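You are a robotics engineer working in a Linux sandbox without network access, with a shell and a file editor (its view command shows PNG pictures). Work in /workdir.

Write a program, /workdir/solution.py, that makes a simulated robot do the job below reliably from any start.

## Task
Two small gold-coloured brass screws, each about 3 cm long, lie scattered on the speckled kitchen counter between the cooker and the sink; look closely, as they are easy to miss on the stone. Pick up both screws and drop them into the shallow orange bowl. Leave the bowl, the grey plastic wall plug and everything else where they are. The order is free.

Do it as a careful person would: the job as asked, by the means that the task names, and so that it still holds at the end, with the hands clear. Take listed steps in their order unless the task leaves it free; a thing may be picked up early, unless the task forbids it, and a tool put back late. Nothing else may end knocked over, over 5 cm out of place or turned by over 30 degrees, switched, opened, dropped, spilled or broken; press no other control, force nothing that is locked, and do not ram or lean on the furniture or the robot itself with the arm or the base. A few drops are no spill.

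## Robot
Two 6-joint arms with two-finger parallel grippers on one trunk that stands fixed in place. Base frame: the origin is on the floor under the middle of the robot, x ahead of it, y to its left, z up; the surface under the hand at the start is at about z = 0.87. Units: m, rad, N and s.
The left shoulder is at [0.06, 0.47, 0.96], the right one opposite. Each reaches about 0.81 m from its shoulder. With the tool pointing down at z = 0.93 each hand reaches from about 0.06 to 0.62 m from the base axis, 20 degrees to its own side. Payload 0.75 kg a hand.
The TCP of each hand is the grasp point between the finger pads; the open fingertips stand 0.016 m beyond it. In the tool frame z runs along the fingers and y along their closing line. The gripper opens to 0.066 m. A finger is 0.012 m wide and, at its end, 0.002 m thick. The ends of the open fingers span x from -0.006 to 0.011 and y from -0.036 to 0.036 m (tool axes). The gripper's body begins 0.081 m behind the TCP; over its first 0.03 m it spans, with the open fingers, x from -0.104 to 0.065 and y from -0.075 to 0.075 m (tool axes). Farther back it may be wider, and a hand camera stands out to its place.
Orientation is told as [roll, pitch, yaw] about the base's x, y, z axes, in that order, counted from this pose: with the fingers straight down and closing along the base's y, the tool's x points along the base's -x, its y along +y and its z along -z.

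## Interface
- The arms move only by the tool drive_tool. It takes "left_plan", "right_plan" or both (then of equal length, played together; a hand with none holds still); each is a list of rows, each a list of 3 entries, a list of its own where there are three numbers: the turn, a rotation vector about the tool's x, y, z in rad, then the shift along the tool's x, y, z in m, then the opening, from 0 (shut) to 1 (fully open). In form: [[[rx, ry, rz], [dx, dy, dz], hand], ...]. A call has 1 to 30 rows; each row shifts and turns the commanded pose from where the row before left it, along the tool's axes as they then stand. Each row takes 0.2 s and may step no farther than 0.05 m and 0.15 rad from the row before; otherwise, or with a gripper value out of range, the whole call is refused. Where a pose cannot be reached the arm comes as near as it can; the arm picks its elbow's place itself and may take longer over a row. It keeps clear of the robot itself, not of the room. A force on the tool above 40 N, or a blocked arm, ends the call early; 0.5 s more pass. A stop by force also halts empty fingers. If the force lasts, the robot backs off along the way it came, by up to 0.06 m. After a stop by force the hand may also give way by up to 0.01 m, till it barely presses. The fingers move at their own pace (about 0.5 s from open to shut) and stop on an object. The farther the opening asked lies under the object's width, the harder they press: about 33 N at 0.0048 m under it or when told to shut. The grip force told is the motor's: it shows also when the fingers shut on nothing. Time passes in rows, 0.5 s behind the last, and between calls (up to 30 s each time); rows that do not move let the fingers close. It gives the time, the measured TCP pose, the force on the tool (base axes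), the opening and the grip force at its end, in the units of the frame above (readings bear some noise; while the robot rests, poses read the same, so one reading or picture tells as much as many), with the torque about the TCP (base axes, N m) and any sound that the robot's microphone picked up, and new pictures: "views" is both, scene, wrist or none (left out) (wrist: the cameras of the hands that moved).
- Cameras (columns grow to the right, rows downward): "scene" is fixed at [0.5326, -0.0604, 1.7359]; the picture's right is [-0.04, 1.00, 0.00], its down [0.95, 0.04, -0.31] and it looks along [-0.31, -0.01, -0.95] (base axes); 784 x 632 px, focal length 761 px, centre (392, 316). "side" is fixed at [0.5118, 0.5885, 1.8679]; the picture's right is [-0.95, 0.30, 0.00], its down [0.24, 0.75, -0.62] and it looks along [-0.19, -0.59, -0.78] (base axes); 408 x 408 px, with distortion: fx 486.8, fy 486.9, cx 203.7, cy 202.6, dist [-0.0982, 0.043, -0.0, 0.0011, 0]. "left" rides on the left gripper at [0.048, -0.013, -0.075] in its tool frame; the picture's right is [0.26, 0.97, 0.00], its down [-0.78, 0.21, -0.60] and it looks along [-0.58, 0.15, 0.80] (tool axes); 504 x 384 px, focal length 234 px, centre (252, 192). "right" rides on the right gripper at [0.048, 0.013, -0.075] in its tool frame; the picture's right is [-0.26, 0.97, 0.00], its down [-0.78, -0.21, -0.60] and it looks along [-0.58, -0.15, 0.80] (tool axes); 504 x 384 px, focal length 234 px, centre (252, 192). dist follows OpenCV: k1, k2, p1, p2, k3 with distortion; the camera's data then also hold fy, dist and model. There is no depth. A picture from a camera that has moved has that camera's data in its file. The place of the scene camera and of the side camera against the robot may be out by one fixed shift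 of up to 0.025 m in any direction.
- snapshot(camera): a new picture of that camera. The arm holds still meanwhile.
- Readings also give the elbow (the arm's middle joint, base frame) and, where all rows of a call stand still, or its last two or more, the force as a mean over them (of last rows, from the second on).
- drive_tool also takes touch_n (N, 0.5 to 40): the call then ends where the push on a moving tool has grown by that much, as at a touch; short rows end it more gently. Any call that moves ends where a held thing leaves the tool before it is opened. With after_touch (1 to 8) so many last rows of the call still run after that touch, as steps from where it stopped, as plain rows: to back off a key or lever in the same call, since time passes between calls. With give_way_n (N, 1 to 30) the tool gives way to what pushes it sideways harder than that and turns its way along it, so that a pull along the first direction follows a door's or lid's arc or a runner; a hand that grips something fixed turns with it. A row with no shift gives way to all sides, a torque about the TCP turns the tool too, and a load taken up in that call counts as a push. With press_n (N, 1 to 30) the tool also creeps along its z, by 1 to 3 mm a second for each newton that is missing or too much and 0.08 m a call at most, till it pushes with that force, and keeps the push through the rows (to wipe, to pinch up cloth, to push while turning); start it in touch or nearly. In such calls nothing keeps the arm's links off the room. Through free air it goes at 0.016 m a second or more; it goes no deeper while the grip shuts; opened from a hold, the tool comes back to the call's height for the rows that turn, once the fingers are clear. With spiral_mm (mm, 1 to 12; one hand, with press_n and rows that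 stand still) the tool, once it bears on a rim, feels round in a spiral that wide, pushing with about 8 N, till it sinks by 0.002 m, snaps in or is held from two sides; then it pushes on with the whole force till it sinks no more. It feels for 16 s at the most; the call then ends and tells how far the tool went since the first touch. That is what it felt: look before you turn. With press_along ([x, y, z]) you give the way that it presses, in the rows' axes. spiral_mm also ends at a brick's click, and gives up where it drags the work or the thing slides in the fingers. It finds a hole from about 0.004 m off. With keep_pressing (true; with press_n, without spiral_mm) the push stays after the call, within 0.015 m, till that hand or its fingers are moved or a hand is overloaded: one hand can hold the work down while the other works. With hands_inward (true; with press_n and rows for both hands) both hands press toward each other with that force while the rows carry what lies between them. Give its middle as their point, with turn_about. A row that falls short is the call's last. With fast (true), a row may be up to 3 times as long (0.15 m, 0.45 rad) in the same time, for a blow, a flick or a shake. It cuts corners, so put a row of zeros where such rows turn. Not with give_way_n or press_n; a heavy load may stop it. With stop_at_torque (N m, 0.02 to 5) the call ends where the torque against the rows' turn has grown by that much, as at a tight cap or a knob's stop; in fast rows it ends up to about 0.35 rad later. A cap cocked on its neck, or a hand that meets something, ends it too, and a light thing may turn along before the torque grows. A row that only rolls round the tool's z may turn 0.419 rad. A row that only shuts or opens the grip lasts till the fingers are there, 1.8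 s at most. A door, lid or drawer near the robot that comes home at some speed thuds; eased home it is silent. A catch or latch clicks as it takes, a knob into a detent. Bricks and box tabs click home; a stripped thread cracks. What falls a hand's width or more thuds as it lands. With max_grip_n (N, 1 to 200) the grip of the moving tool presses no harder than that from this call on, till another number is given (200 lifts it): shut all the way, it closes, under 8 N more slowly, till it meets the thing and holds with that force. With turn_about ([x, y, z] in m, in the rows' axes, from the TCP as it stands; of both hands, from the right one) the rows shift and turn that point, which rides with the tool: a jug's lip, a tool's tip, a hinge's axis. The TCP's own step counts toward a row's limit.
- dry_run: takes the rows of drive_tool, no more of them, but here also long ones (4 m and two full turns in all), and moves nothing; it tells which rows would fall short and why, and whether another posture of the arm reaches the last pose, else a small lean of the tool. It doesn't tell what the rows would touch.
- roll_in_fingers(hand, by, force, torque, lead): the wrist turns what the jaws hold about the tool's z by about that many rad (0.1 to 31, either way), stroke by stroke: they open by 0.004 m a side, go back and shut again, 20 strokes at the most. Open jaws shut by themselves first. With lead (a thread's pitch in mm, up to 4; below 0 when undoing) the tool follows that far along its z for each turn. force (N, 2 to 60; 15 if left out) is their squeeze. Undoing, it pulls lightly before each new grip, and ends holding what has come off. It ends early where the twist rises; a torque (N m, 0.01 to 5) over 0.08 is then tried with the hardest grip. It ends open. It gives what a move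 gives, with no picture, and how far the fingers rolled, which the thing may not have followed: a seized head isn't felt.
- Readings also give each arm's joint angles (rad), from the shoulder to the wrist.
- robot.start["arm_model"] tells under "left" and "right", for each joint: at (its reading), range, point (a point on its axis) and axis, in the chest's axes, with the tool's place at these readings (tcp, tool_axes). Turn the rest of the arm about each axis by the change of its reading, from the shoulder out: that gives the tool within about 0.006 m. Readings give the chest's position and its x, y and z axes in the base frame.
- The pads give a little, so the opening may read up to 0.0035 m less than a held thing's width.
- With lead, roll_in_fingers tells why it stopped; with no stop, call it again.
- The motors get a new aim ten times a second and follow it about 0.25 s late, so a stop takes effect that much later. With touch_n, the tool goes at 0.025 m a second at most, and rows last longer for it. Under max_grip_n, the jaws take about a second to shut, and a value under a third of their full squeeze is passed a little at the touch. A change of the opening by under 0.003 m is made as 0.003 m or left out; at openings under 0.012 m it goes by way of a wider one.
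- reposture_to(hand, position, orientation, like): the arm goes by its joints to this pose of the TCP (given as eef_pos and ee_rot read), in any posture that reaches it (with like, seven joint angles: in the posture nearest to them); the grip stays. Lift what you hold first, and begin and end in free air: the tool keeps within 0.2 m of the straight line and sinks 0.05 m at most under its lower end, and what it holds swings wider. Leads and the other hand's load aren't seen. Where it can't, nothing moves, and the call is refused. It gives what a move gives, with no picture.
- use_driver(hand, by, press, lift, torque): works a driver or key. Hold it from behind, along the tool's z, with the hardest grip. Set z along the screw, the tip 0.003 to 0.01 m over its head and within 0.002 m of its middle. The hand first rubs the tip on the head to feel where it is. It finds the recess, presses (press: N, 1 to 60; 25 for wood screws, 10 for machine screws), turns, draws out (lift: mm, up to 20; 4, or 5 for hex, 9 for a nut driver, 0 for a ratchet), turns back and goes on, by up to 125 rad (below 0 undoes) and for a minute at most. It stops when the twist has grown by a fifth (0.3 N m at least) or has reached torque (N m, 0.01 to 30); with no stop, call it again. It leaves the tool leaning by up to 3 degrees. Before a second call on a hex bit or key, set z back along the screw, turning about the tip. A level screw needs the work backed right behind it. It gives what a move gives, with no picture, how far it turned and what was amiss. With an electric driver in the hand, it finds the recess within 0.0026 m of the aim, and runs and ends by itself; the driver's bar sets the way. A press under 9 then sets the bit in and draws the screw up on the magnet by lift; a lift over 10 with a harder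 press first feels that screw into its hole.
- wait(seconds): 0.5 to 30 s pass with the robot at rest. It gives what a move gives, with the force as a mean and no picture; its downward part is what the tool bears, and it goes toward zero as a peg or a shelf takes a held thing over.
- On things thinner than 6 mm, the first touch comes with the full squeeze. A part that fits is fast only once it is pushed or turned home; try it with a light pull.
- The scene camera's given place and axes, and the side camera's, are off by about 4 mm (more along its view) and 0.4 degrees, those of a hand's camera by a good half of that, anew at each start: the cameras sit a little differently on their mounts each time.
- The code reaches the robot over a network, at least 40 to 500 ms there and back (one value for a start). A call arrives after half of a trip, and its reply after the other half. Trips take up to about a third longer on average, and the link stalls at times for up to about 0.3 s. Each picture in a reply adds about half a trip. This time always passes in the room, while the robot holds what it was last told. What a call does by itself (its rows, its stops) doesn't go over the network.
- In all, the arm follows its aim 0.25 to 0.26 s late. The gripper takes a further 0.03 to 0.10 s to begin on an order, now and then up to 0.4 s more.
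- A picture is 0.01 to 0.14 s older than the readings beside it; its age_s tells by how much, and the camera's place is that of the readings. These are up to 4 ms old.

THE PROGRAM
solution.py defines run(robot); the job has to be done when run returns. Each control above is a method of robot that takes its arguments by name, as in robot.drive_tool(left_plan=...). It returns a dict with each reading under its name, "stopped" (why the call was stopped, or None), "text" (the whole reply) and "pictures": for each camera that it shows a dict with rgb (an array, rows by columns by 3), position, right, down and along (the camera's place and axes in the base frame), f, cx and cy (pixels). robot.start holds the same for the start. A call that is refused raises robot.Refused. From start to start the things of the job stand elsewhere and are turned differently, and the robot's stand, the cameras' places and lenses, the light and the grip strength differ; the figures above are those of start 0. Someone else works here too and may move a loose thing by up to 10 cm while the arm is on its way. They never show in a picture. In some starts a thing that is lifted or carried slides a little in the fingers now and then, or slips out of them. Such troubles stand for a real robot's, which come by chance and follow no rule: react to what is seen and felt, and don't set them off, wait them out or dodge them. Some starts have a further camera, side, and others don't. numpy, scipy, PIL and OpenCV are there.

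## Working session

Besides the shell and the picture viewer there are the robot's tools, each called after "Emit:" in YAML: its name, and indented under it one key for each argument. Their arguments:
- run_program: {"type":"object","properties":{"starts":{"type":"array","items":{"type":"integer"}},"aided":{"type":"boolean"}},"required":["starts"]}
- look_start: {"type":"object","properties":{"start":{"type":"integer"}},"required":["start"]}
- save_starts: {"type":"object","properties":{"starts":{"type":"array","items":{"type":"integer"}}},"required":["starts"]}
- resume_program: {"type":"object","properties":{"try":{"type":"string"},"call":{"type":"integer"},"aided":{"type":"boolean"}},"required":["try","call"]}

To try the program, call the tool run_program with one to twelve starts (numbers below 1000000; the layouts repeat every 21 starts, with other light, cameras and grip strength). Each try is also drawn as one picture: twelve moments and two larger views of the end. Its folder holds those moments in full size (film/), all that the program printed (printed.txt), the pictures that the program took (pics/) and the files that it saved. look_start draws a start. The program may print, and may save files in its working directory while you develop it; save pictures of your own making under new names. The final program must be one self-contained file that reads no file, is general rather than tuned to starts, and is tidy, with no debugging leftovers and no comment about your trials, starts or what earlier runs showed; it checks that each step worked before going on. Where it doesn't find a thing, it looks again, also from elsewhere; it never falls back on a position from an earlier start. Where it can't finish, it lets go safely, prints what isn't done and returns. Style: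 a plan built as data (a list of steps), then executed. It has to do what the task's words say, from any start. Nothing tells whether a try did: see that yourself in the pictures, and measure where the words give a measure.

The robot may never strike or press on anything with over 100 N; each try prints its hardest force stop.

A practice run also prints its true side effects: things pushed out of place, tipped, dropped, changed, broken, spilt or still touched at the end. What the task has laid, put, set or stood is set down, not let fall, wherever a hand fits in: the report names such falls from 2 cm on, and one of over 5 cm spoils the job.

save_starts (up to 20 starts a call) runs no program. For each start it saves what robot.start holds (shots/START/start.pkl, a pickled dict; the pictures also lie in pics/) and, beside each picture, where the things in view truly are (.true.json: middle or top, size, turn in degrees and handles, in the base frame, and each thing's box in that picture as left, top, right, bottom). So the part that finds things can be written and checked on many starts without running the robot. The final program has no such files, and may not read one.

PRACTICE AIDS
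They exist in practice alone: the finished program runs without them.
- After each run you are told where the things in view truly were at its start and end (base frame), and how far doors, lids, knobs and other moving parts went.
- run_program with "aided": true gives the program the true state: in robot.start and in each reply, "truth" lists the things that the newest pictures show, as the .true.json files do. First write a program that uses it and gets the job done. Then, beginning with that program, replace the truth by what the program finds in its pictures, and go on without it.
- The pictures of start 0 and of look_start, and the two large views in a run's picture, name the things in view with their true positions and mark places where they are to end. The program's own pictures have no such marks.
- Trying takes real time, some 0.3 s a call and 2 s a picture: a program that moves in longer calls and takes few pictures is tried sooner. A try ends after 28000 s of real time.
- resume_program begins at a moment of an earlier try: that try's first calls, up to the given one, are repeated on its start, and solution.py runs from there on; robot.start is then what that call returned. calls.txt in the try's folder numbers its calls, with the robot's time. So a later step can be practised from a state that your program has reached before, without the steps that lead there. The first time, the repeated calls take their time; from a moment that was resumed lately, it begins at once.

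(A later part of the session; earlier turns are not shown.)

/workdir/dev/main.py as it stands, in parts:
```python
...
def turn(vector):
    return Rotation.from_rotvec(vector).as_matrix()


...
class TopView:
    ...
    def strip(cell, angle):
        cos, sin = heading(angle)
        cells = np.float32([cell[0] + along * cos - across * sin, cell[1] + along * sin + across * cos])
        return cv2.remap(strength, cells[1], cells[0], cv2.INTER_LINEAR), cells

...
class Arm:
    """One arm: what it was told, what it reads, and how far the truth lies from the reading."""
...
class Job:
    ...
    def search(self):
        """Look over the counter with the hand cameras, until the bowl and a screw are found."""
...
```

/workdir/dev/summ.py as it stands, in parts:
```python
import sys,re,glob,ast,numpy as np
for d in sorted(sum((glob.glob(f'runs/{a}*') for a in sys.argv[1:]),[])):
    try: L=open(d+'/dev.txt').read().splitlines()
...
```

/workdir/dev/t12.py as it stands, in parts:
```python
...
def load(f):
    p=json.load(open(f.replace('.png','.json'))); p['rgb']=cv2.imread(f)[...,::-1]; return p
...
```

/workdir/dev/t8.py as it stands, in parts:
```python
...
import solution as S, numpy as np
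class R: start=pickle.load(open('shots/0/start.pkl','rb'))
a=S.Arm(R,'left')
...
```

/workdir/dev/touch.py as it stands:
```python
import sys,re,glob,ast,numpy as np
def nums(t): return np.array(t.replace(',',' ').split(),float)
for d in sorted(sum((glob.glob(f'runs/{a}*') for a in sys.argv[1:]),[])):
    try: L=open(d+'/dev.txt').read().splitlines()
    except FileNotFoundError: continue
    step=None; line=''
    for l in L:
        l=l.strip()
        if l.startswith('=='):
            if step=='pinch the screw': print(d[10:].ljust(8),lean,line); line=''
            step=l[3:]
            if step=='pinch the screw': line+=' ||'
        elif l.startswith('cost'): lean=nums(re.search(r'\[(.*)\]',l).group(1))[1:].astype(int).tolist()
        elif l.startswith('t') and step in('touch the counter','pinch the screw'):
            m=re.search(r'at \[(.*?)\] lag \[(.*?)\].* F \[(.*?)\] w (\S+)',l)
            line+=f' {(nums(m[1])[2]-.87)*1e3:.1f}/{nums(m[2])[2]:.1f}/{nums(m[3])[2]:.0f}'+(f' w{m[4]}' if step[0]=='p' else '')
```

```bash
cd /workdir && python dev/summ.py 014; python dev/touch.py 014
```

```text
014_start100 Fmax 30 regmin (10, 10) cnt 01132 w 059,059,059,059,055,055 drop ['0.33', '0.29'] cost 0.77 bowlmove [0.1 0.1]
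    touch [(5, '1.3 1.2 0.6 h 0.3'), (5, '0.6 0.4 0.4 h 2.2')] [] 
014_start101 Fmax 22 regmin (19, 19) cnt 01122 w 059,057,057,059,061,061 drop ['0.19', '0.19'] cost 0.47 bowlmove [0.2 0.1]
    touch [(6, '-0.4 0.4 1.0 h 1.0'), (5, '1.5 0.5 0.3 h -0.4')] [] 
014_start102 Fmax 28 regmin (6, 6) cnt 02142 w 056,059,059,059,059,059 drop ['0.57', '0.59'] cost 0.52 bowlmove [0.1 0.1]
    touch [(4, '1.3 -0.7 -0.9 h 3.1'), (5, '1.4 -0.0 -0.9 h 2.6')] [] 
014_start103 Fmax 29 regmin (6, 6) cnt 01132 w 057,06,06,057,06,06 drop ['0.66', '0.69'] cost 0.45 bowlmove [0.1 0. ]
    touch [(6, '0.8 0.9 0.9 h -1.7'), (6, '1.1 0.6 -0.4 h -1.7')] [] 
014_start104 Fmax 36 regmin (9, 9) cnt 01122 w 057,06,06,057,06,06 drop ['0.2', '0.2'] cost 0.75 bowlmove [0.1 0.1]
    touch [(9, '2.4 -1.5 0.2 h -1.8'), (6, '1.5 0.4 0.8 h -2.6')] [] 
014_start105 Fmax 35 regmin (12, 12) cnt 01122 w 059,059,059,056,059,059 drop ['0.29', '0.29'] cost 0.52 bowlmove [0.1 0.1]
    touch [(10, '1.3 -2.1 -0.2 h 1.0'), (5, '1.5 -0.3 -0.4 h 0.2')] [] 
014_start106 Fmax 24 regmin (14, 14) cnt 01122 w 057,061,061,057,061,061 drop ['0.19', '0.19'] cost 1.07 bowlmove [0.1 0.2]
    touch [(6, '-0.6 -0.2 0.1 h -2.1'), (6, '-0.3 -1.1 -0.3 h 1.0')] [] 
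014_start107 Fmax 29 regmin (87, 87) cnt 02122 w 058,061,061,058,061,061 drop ['0.38', '0.38'] cost 0.7 bowlmove [0.1 0.1]
    touch [(5, '0.4 -1.7 0.3 h -0.7'), (6, '1.6 -0.7 -0.6 h -0.8')] [] 
014_start108 Fmax 28 regmin (10, 10) cnt 01122 w 056,062,062,059,056,056 drop ['0.44', '0.44'] cost 1.06 bowlmove [0.  0.1]
    touch [(6, '2.1 1.9 -0.2 h 3.3'), (5, '-0.1 -0.8 -0.9 h 0.5')] [] 
014_start109 Fmax 29 regmin (88, 88) cnt 02122 w 057,061,061,057,061,061 drop ['1.63', '1.47'] cost 0.76 bowlmove [0.4 0.3]
    touch [(4, '-0.3 1.7 0.2 h 2.0'), (4, '-0.9 -0.9 1.0 h 1.7')] [] 
014_start110 Fmax 29 regmin (71, 71) cnt 02132 w 056,059,059,056,056,056 drop ['1.08', '1.12'] cost 0.74 bowlmove [0.1 0. ]
    touch [(7, '2.3 -0.1 0.6 h -3.5'), (6, '2.0 -0.3 0.2 h -3.6')] [] 
014_start111 Fmax 33 regmin (7, 7) cnt 01122 w 057,062,062,057,059,059 drop ['0.22', '0.49'] cost 0.58 bowlmove [0.1 0.1]
    touch [(4, '-0.3 -1.4 0.0 h 1.9'), (5, '-0.0 -1.4 -0.5 h 2.0')] [] 
tart100  [0, 0]  7.0/7.3/6 3.4/6.7/7 0.1/6.4/11 0.1/9.4/16 0.1/4.4/5 || 0.5/4.6/6 w0.0059
tart100  [-12, 2]  7.7/5.8/6 3.9/5.0/7 2.1/6.2/10 2.1/9.2/14 2.1/4.2/9 || 2.0/4.0/0 w0.0059
tart101  [-12, 2]  7.5/5.4/6 4.2/5.1/6 2.3/6.2/6 1.0/7.9/12 1.0/10.9/18 1.1/6.0/8 || 0.9/5.9/2 w0.0059
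tart101  [0, 0]  4.0/4.4/6 1.2/4.6/6 -0.3/6.1/10 -0.4/9.0/15 -0.3/4.1/6 || -0.4/4.1/6 w0.0059
tart102  [-4, 0]  6.3/5.9/6 2.7/5.3/10 2.6/8.2/14 2.7/3.3/6 || 2.9/3.1/10 w0.0056
tart102  [0, 0]  6.3/6.9/6 2.9/6.5/5 2.5/9.1/9 2.5/12.1/16 2.5/7.1/6 || 2.6/7.1/10 w0.0059
tart103  [0, 0]  5.3/5.8/8 2.1/5.6/6 -0.9/5.6/6 -2.1/7.4/12 -2.1/10.4/21 -2.1/5.4/8 || -1.7/5.4/9 w0.0057
tart103  [0, 0]  5.9/5.7/6 2.6/5.4/6 -0.5/5.3/6 -2.1/6.7/11 -2.1/9.7/19 -2.1/4.7/8 || -1.7/4.7/7 w0.0057
tart104  [0, 0]  15.4/5.5/7 12.4/5.5/7 9.2/5.3/7 5.5/4.6/7 2.8/4.9/7 0.9/6.0/7 -1.8/6.3/7 -2.3/8.8/20 -2.2/3.9/6 || -1.9/3.8/8 w0.0057
tart104  [0, 0]  6.9/4.2/7 3.0/3.3/6 -0.1/3.2/6 -3.0/3.3/10 -3.1/6.2/16 -3.0/1.3/3 || -2.6/1.3/8 w0.0057
tart105  [0, 0]  13.1/-1.5/4 11.7/0.1/5 9.9/1.3/4 6.9/1.3/3 5.9/3.3/5 4.5/4.9/6 3.3/6.7/6 0.6/7.0/12 0.5/9.9/16 0.6/5.0/5 || 0.8/4.8/7 w0.0059
tart105  [0, 0]  6.2/7.0/7 3.2/7.0/6 0.2/7.0/6 0.0/9.8/14 0.0/4.8/6 || 0.3/4.8/3 w0.0056
tart106  [0, 0]  6.8/4.4/6 3.2/3.8/6 1.7/5.3/7 -2.1/4.5/6 -2.5/7.0/15 -2.5/2.0/2 || -2.2/2.0/6 w0.0057
tart106  [-16, 4]  6.6/4.3/6 4.0/4.7/5 1.7/5.4/7 0.8/7.5/13 0.7/10.4/20 0.7/5.4/5 || 0.7/5.1/0 w0.0057
tart107  [0, 0]  4.8/6.6/5 1.3/6.1/4 -0.9/6.9/6 -0.9/9.9/13 -0.9/4.9/6 || -0.6/5.0/0 w0.0058
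tart107  [0, 0]  5.1/4.9/5 2.6/5.4/6 0.2/6.0/5 -1.0/7.8/11 -1.0/10.8/14 -1.0/5.8/4 || -0.8/5.8/3 w0.0058
tart108  [-20, 0]  8.5/3.3/1 8.2/6.0/4 5.6/6.4/5 2.8/6.6/6 2.7/9.5/13 2.8/4.6/3 || 3.3/4.6/4 w0.0056
tart108  [0, 0]  5.5/6.5/5 2.1/6.1/5 0.0/7.0/10 -0.1/9.9/14 0.0/5.0/7 || 0.4/4.9/5 w0.0059
tart109  [0, 0]  4.2/4.3/6 2.0/5.1/11 1.9/8.0/18 2.0/3.1/5 || 2.1/3.2/2 w0.0057
tart109  [0, 0]  4.2/3.7/5 1.9/4.4/10 1.8/7.3/15 1.9/2.4/5 || 1.7/2.4/2 w0.0057
tart110  [0, 0]  6.5/4.6/6 4.3/5.4/6 1.9/6.0/6 -1.6/5.5/6 -3.7/6.4/10 -3.7/9.4/15 -3.7/4.4/5 || -3.5/4.4/7 w0.0056
tart110  [0, 0]  6.0/6.1/7 2.9/5.9/7 0.2/6.2/7 -3.2/5.8/7 -3.7/8.3/16 -3.8/3.2/5 || -3.6/3.2/8 w0.0056
tart111  [-4, 0]  5.6/4.9/6 2.2/4.5/6 1.9/7.2/12 1.9/2.2/4 || 1.9/2.2/2 w0.0057
tart111  [0, 0]  5.6/5.0/7 2.3/4.7/7 1.5/6.9/14 1.6/10.0/21 1.6/5.0/10 || 2.2/5.2/6 w0.0057
```

```bash
cd /workdir && cut -c1-200 runs/014_start104/dev.txt | sed -n 1,50p; python - <<'EOF'
import re,glob,ast,numpy as np
rows=[]
for d in sorted(glob.glob('runs/014*')+glob.glob('runs/008*')):
    step=None
    for l in open(d+'/dev.txt'):
        l=l.strip()
        if l.startswith('=='): step=l[3:]
        m=re.search(r' F (\[.*?\])',l)
        if m: rows.append((np.linalg.norm(ast.literal_eval(m[1])),d[5:],step,l[:130]))
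for r in sorted(rows,reverse=True)[:14]: print(round(r[0]),*r[1:])
EOF
```

```text
    == move the hands out of the view
    t1.8 left at [0.301  0.4681 1.1257] lag [ 1.  -2.  -4.3] [-0.2  1.3  0.1] F [2.8, -2.1, -10.2] w 0.0659 g0.1 None []
    == look over the counter
    bowl [0.5193 0.118 ] sectors 36 out 0.00
    in bowl []
    bars [([0.3505, 0.2394], 74, 0.109, 1.0), ([0.3596, 0.0571], 62, 0.09, 1.0), ([0.2921, -0.4035], 86, 0.06, 0.0), ([0.2923, -0.5266], -89, 0.056, 0.0), ([0.2906, -0.2957], 82, 0.051, 0.0)]
    == choose a screw and a hand
    == hover over the screw
    cost 0.73 [-106.    0.    0.]
    t8.0 left at [0.3495 0.2422 0.966 ] lag [-1.   2.8  1. ] [0.4 0.2 0.3] F [-7.8, 6.8, -1.9] w 0.0659 g0.1 None []
    reg 293/293 [32.5 -6.8 -4.4] [ 4.4 -1.8 -1.5]
    bowl [0.5188 0.118 ] sectors 36 out 0.00
    bars [([0.4727, 0.0379], -72, 0.507, 0.0), ([0.3507, 0.2396], 72, 0.254, 1.0), ([0.3608, 0.0578], 62, 0.209, 1.0)]
    cost 0.36 [-108.    0.    0.]
    == line the fingers up with it
    t10.5 left at [0.3531 0.2396 0.9059] lag [ 2.4 -0.1 -4.1] [0.9 0.8 0. ] F [12.4, -9.5, 1.0] w 0.0451 g0.1 None []
    reg 155/155 [31.8 -6.8 -5.2] [ 4.1 -1.5 -2.5]
    bowl [0.5186 0.118 ] sectors 36 out 0.00
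    bars [([0.3508, 0.2394], 73, 0.296, 1.0), ([0.3612, 0.058], 63, 0.241, 1.0)]
    miss -0.8 -0.7 1.3 h 35.1
    t12.9 left at [0.3491 0.2399 0.8912] lag [ 0.7  0.5 -4.9] [0.8 0.8 0.1] F [8.4, -6.6, -4.2] w 0.0211 g0.1 None []
    reg 127/127 [31.6 -7.3 -5.1] [ 4.  -1.4 -2.7]
    bowl [0.5187 0.1179] sectors 36 out 0.00
    bars [([0.3509, 0.2395], 73, 0.305, 0.99), ([0.3621, 0.0607], 68, 0.211, 0.37), ([0.2923, 0.124], -85, 0.069, 0.01)]
    miss 0.7 1.8 0.7 h 21.4
    == touch the counter
    t14.9 left at [0.3516 0.238  0.8854] lag [ 1.3 -1.   5.5] [-0.2 -0.4 -0.3] F [1.2, -1.7, 6.7] w 0.0211 g0.1 None []
    t15.9 left at [0.352  0.2376 0.8824] lag [ 1.8 -1.4  5.5] [-0.3 -0.5 -0.3] F [1.2, -2.3, 7.4] w 0.0211 g0.0 None []
    t16.9 left at [0.3523 0.2379 0.8792] lag [ 2.1 -1.1  5.3] [-0.3 -0.5 -0.2] F [0.3, -1.7, 6.8] w 0.0211 g0.1 None []
    t17.9 left at [0.3525 0.2381 0.8755] lag [ 2.3 -0.9  4.6] [-0.2 -0.5 -0.2] F [1.9, -1.5, 7.2] w 0.0211 g0.0 None []
    t18.9 left at [0.3519 0.2382 0.8728] lag [ 1.6 -0.8  4.9] [-0.2 -0.4 -0.2] F [2.3, -2.9, 6.7] w 0.0211 g0.0 None []
    t20.0 left at [0.3528 0.238  0.8709] lag [ 2.6 -1.   6. ] [-0.2 -0.6 -0.2] F [2.6, -0.8, 7.4] w 0.0211 g0.1 None []
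    t21.0 left at [0.3525 0.2381 0.8682] lag [ 2.3 -0.9  6.3] [-0.2 -0.5 -0.1] F [2.6, -1.5, 7.4] w 0.0211 g0.0 None []
    t22.0 left at [0.3529 0.238  0.8677] lag [ 2.7 -1.   8.8] [-0.2 -0.6 -0.3] F [0.9, 0.4, 19.8] w 0.0217 g1.6 None []
    t23.0 left at [0.3527 0.2381 0.8678] lag [ 2.5 -0.9  3.9] [-0.2 -0.6 -0.1] F [-1.6, 1.9, 6.0] w 0.0213 g0.3 None []
    reg 99/99 [30.8 -8.  -4.7] [ 3.9 -1.3 -3. ]
    bowl [0.5187 0.1179] sectors 36 out 0.00
    bars [([0.3511, 0.2402], 73, 0.322, 0.83), ([0.364, 0.0647], 74, 0.177, 0.0), ([0.2925, 0.1169], -87, 0.131, 0.07)]
    miss 2.4 -1.5 0.2 h -1.8
    == pinch the screw
    t25.6 left at [0.3515 0.2375 0.8681] lag [ 2.1 -0.8  3.8] [-0.2 -0.5 -0.3] F [1.4, -2.1, 8.2] w 0.0057 g18.7 None []
    == lift it
    t27.2 left at [0.3492 0.2394 0.8996] lag [ -1.9   1.4 -10.4] [ 1.1  1.4 -0. ] F [0.4, 1.0, -10.1] w 0.006 g9.4 None []
    == carry it over the bowl
    reg 93/93 [31.8 -7.2 -5.2] [ 4.1 -1.4 -2.6]
    bowl [0.5186 0.1179] sectors 36 out 0.00
    drop 0.2 [0.512 0.109 0.886] [-38.  -2.   0.]
    t32.1 left at [0.511  0.1139 0.9651] lag [1.2 3.  0.1] [ 0.1 -0.1 -0. ] F [-23.6, 19.9, -9.3] w 0.006 g10.2 None []
    reg 166/166 [28.9 -6.2 -6.1] [ 4.6 -1.9 -0. ]
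    bowl [0.5195 0.1177] sectors 22 out 0.00
36 014_start104 let it go t40.0 left at [0.5102 0.1131 0.9857] lag [0.3 1.  0.7] [ 0.1  0.1 -0.1] F [-26.8, 20.7, -10.9] w 0.016 g0.2 None []
35 014_start105 move the hands out of the view t89.2 right at [ 0.4531 -0.0471  0.9867] lag [0.4 0.1 1.7] [ 0.1 -0.1  0.2] F [-24.4, -22.9, -10.7] w 0.066 g0.0 None []
35 014_start104 let it go t81.7 left at [0.5234 0.1303 0.9845] lag [ 0.   0.6 -0.5] [ 0.2  0.1 -0.1] F [-26.6, 19.3, -12.2] w 0.016 g0.1 None []
34 014_start104 carry it over the bowl t74.3 left at [0.5219 0.1259 0.9637] lag [-1.6 -2.1 -1.3] [ 0.4  0.2 -0.4] F [-26.2, 18.6, -10.5] w 0.006 g10.3 None []
33 014_start105 move the hands out of the view t48.4 right at [ 0.4356 -0.033   0.9869] lag [-0.1 -0.1  1.9] [ 0.  -0.2  0.1] F [-21.9, -23.0, -10.5] w 0.066 g0.0 None []
33 008_start20 let it go t44.4 left at [0.4915 0.1158 0.9827] lag [-0.   2.2 -2.3] [ 0.2 -0.2 -0.1] F [-24.6, 19.6, -11.0] w 0.0158 None []
33 008_start20 let it go t46.3 left at [0.4916 0.1152 0.9834] lag [ 0.1  1.5 -1.6] [ 0.3  0.1 -0.2] F [-24.6, 19.6, -10.0] w 0.066 None []
33 008_start20 carry it over the bowl t36.4 left at [0.4908 0.1134 0.9628] lag [-1.4 -0.9 -2.2] [ 0.1 -0.  -0.5] F [-25.1, 18.6, -9.4] w 0.0056 None []
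33 014_start111 carry it over the bowl t71.0 left at [0.534  0.201  0.9649] lag [-1.7 -3.3 -0.1] [-0.3  0.2 -0.7] F [-27.5, 14.5, -9.5] w 0.0059 g7.8 None []
32 008_start20 carry it over the bowl t76.1 left at [0.5046 0.1304 0.9644] lag [-0.9 -1.1 -0.6] [ 0.1  0.1 -0.1] F [-25.5, 17.4, -9.3] w 0.005 None []
32 014_start104 carry it over the bowl t32.1 left at [0.511  0.1139 0.9651] lag [1.2 3.  0.1] [ 0.1 -0.1 -0. ] F [-23.6, 19.9, -9.3] w 0.006 g10.2 None []
32 014_start111 carry it over the bowl t27.4 left at [0.5228 0.184  0.9659] lag [-1.7 -1.3  0.9] [-0.   0.1 -0.3] F [-26.9, 15.4, -8.4] w 0.0062 g8.1 None []
32 014_start104 lower it into the bowl t78.0 left at [0.5241 0.1281 0.8728] lag [ -1.8   0.4 -18.6] [ 1.6  1.7 -0.1] F [26.0, -18.4, -0.1] w 0.006 g10.0 None []
31 008_start20 let it go t84.5 left at [0.5051 0.1323 0.9823] lag [-0.6  0.6 -2.7] [-0.  -0.  -0.2] F [-24.0, 17.4, -9.7] w 0.0158 None []
```

```bash
cd /workdir && grep -v -E "^\s+(bars|bowl)" runs/014_start104/dev.txt | cut -c1-200 | grep -A12 "== carry" ; echo; for d in runs/014*; do grep -A3 "== lower" $d/dev.txt | grep -E "^\s+t" | sed -E 's/.*at \[ *\S+ +\S+ +(\S+) *\] lag \[ *\S+ +\S+ +(\S+) *\].*/\1(\2)/' | tr '\n' ' '; grep "drop " $d/dev.txt | awk '{printf "%s ", $0}' | tr -s ' '; echo; done
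```

```text
    == carry it over the bowl
    reg 93/93 [31.8 -7.2 -5.2] [ 4.1 -1.4 -2.6]
    drop 0.2 [0.512 0.109 0.886] [-38.  -2.   0.]
    t32.1 left at [0.511  0.1139 0.9651] lag [1.2 3.  0.1] [ 0.1 -0.1 -0. ] F [-23.6, 19.9, -9.3] w 0.006 g10.2 None []
    reg 166/166 [28.9 -6.2 -6.1] [ 4.6 -1.9 -0. ]
    == lower it into the bowl
    t34.5 left at [0.5125 0.1093 0.904 ] lag [ 1.  -0.3  4.4] [ 0.1 -0.1 -0. ] F [-2.0, 0.9, 4.4] w 0.006 g10.2 None []
    t35.7 left at [0.5132 0.1093 0.8866] lag [ 2.3 -0.1  5.5] [ 0.1 -0.2 -0. ] F [5.2, -4.4, 7.2] w 0.006 g10.2 None []
    reg 9/9 [28.3 -5.4 -5.8] [ 4.6 -1.9 -1. ]
    == let it go
    t37.8 left at [0.5121 0.1107 0.8847] lag [1.7 0.4 3.3] [ 0.3 -0.1  0. ] F [-5.9, 3.6, 2.1] w 0.016 g0.1 None []
    t40.0 left at [0.5102 0.1131 0.9857] lag [0.3 1.  0.7] [ 0.1  0.1 -0.1] F [-26.8, 20.7, -10.9] w 0.016 g0.2 None []
    t41.8 left at [0.5119 0.112  0.979 ] lag [ 2.  -0.2 -6. ] [0.3 0.4 0.1] F [7.9, -5.9, 4.7] w 0.0659 g0.1 None []
--
    == carry it over the bowl
    reg 90/90 [32.2 -6.4 -6.4] [ 3.7 -2.8 -1.8]
    drop 0.2 [0.526 0.126 0.886] [-38.  -2.   0.]
    t74.3 left at [0.5219 0.1259 0.9637] lag [-1.6 -2.1 -1.3] [ 0.4  0.2 -0.4] F [-26.2, 18.6, -10.5] w 0.006 g10.3 None []
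    reg 162/162 [28.4 -6.5 -6.2] [ 4.6 -1.7  0.2]
    == lower it into the bowl
    t76.9 left at [0.525  0.1252 0.8937] lag [-0.2 -1.4 -5.9] [0.9 0.8 0.2] F [15.1, -11.0, 4.3] w 0.006 g9.7 None []
    t78.0 left at [0.5241 0.1281 0.8728] lag [ -1.8   0.4 -18.6] [ 1.6  1.7 -0.1] F [26.0, -18.4, -0.1] w 0.006 g10.0 None []
    == let it go
    t79.7 left at [0.5244 0.1285 0.8729] lag [ -1.5   0.8 -18.5] [ 1.4  1.7 -0.3] F [23.8, -17.1, 0.2] w 0.016 g0.2 None []
    t81.7 left at [0.5234 0.1303 0.9845] lag [ 0.   0.6 -0.5] [ 0.2  0.1 -0.1] F [-26.6, 19.3, -12.2] w 0.016 g0.1 None []
    t83.5 left at [0.523  0.1298 0.9851] lag [-0.4  0.1  0.1] [ 0.2  0.4 -0.3] F [-14.6, 11.0, -5.2] w 0.0659 g0.1 None []
    reg 287/287 [27.6 -6.7 -6.9] [ 4.6 -1.6  0.7]

0.9098(7.7) 0.8863(5.9) 0.9066(5.) 0.8872(4.6)  drop 0.33 [ 0.483 -0.068 0.888] [ 45. -12. 0.] drop 0.29 [ 0.466 -0.053 0.888] [ 45. -10. -0.] 
0.9045(5.5) 0.8855(6.) 0.904(5.) 0.8847(4.7)  drop 0.19 [0.39 0.094 0.885] [-48. 0. 0.] drop 0.19 [0.406 0.108 0.885] [-47. 0. 0.] 
0.9055(1.4) 0.8897(1.) 0.9058(2.1) 0.8897(2.2)  drop 0.57 [0.545 0.098 0.89 ] [-36. -20. -0.] drop 0.59 [0.558 0.115 0.89 ] [-36. -18. 0.] 
0.9038(-0.8) 0.8907(-0.7) 0.9046(-0.) 0.89(-0.6)  drop 0.66 [0.579 0.119 0.891] [-35. -22. 0.] drop 0.69 [0.567 0.101 0.891] [-35. -22. 0.] 
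0.904(4.4) 0.8866(5.5) 0.8937(-5.9) 0.8728(-18.6)  drop 0.2 [0.512 0.109 0.886] [-38. -2. 0.] drop 0.2 [0.526 0.126 0.886] [-38. -2. 0.] 
0.9084(6.8) 0.887(6.2) 0.9076(6.) 0.8888(7.3)  drop 0.29 [ 0.444 -0.022 0.888] [ 48. -10. 0.] drop 0.29 [ 0.46 -0.037 0.888] [ 48. -10. 0.] 
0.9041(5.1) 0.886(6.1) 0.9018(2.8) 0.8865(4.3)  drop 0.19 [0.475 0.178 0.885] [-34. 0. 0.] drop 0.19 [0.488 0.196 0.885] [-34. 0. 0.] 
0.9082(5.6) 0.8869(3.9) 0.9072(4.6) 0.8898(5.7)  drop 0.38 [0.492 0.048 0.889] [-43. -14. 0.] drop 0.38 [0.506 0.064 0.889] [-43. -14. 0.] 
0.9097(6.6) 0.886(3.4) 0.9094(6.3) 0.8898(6.9)  drop 0.44 [ 0.492 -0.04 0.889] [ 46. -16. 0.] drop 0.44 [ 0.477 -0.025 0.889] [ 46. -16. -0.] 
0.9047(-1.8) 0.8936(-0.8) 0.9057(-0.8) 0.8924(-0.9)  drop 1.63 [ 0.605 -0.081 0.892] [ 35. -30. 0.] drop 1.47 [ 0.618 -0.099 0.892] [ 35. -30. 0.] 
0.9067(0.7) 0.8916(0.3) 0.9082(2.2) 0.8918(1.9)  drop 1.08 [0.593 0.097 0.892] [-36. -28. 0.] drop 1.12 [0.593 0.097 0.892] [-36. -28. 0.] 
0.9056(5.6) 0.8857(5.3) 0.9064(6.3) 0.8856(5.8)  drop 0.22 [0.529 0.183 0.886] [-30. -4. 0.] drop 0.49 [0.54 0.202 0.886] [-30. -4. 0.] 
```

```bash
cd /workdir && cat > dev/t13.py <<'EOF'
import sys,re,glob,ast,pickle,numpy as np,importlib.util,os
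os.chdir('/tmp')
spec=importlib.util.spec_from_file_location('m','/workdir/dev/main.py'); m=importlib.util.module_from_spec(spec); sys.modules['m']=m; spec.loader.exec_module(m)
os.chdir('/workdir')
from scipy.spatial.transform import Rotation
class R: start=pickle.load(open('shots/0/start.pkl','rb'))
arms={s:m.Arm(R,s) for s in('left','right')}
print(arms['left'].stretch,arms['left'].hand_length,arms['left'].shoulder)
def nums(t): return np.array(t.replace(',',' ').split(),float)
rows=[]
for d in sorted(sum((glob.glob(f'runs/{a}*') for a in sys.argv[1:]),[])):
    step=None; err=np.zeros(6); ang=None
    for l in open(d+'/dev.txt'):
        l=l.strip()
        if l.startswith('=='): step=l[3:]
        elif l.startswith('reg'):
            a=re.findall(r'\[(.*?)\]',l); err=np.r_[nums(a[0])*1e-3,np.radians(nums(a[1]))]
        elif l.startswith('drop'): ang=nums(re.findall(r'\[(.*?)\]',l)[1])
        elif l.startswith('t') and step in('carry it over the bowl','let it go'):
            mm=re.search(r't\S+ (\w+) at \[(.*?)\] lag \[(.*?)\].* F \[(.*?)\]',l)
            arm=arms[mm[1]]; ax=Rotation.from_euler('ZYX',ang,degrees=True).as_matrix()@m.TOOL_DOWN
            w=nums(mm[2])-err[:3]-arm.hand_length*ax[:,2]@m.turn(err[3:])
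            rows.append(((arm.stretch-np.linalg.norm(w-arm.shoulder))*1e3,np.linalg.norm(nums(mm[4])),ang[1],d[5:],step))
rows=np.array([r[:3] for r in rows])
for lo in range(-10,120,10):
    k=(rows[:,0]>=lo)&(rows[:,0]<lo+10)
    if k.any(): print(lo,k.sum(),np.percentile(rows[k,1],[50,90,100]).round(0), 'lean',np.percentile(rows[k,2],[0,50,100]))
EOF
python dev/t13.py 014 008 012 013 007
```

```text
0.6058226059316905 0.2157174504143291 [0.06   0.47   0.9599]
10 8 [20. 35. 36.] lean [-4. -2. -2.]
20 22 [30. 33. 34.] lean [-10.  -2.  -2.]
30 66 [11. 29. 30.] lean [-36. -10.   0.]
40 110 [11. 25. 31.] lean [-36. -16.   0.]
50 49 [23. 29. 31.] lean [-30. -24.   0.]
60 30 [23. 28. 29.] lean [-36. -30.   0.]
70 5 [22. 28. 28.] lean [-36. -32.   0.]
80 3 [ 8. 10. 11.] lean [-6.  0.  0.]
```

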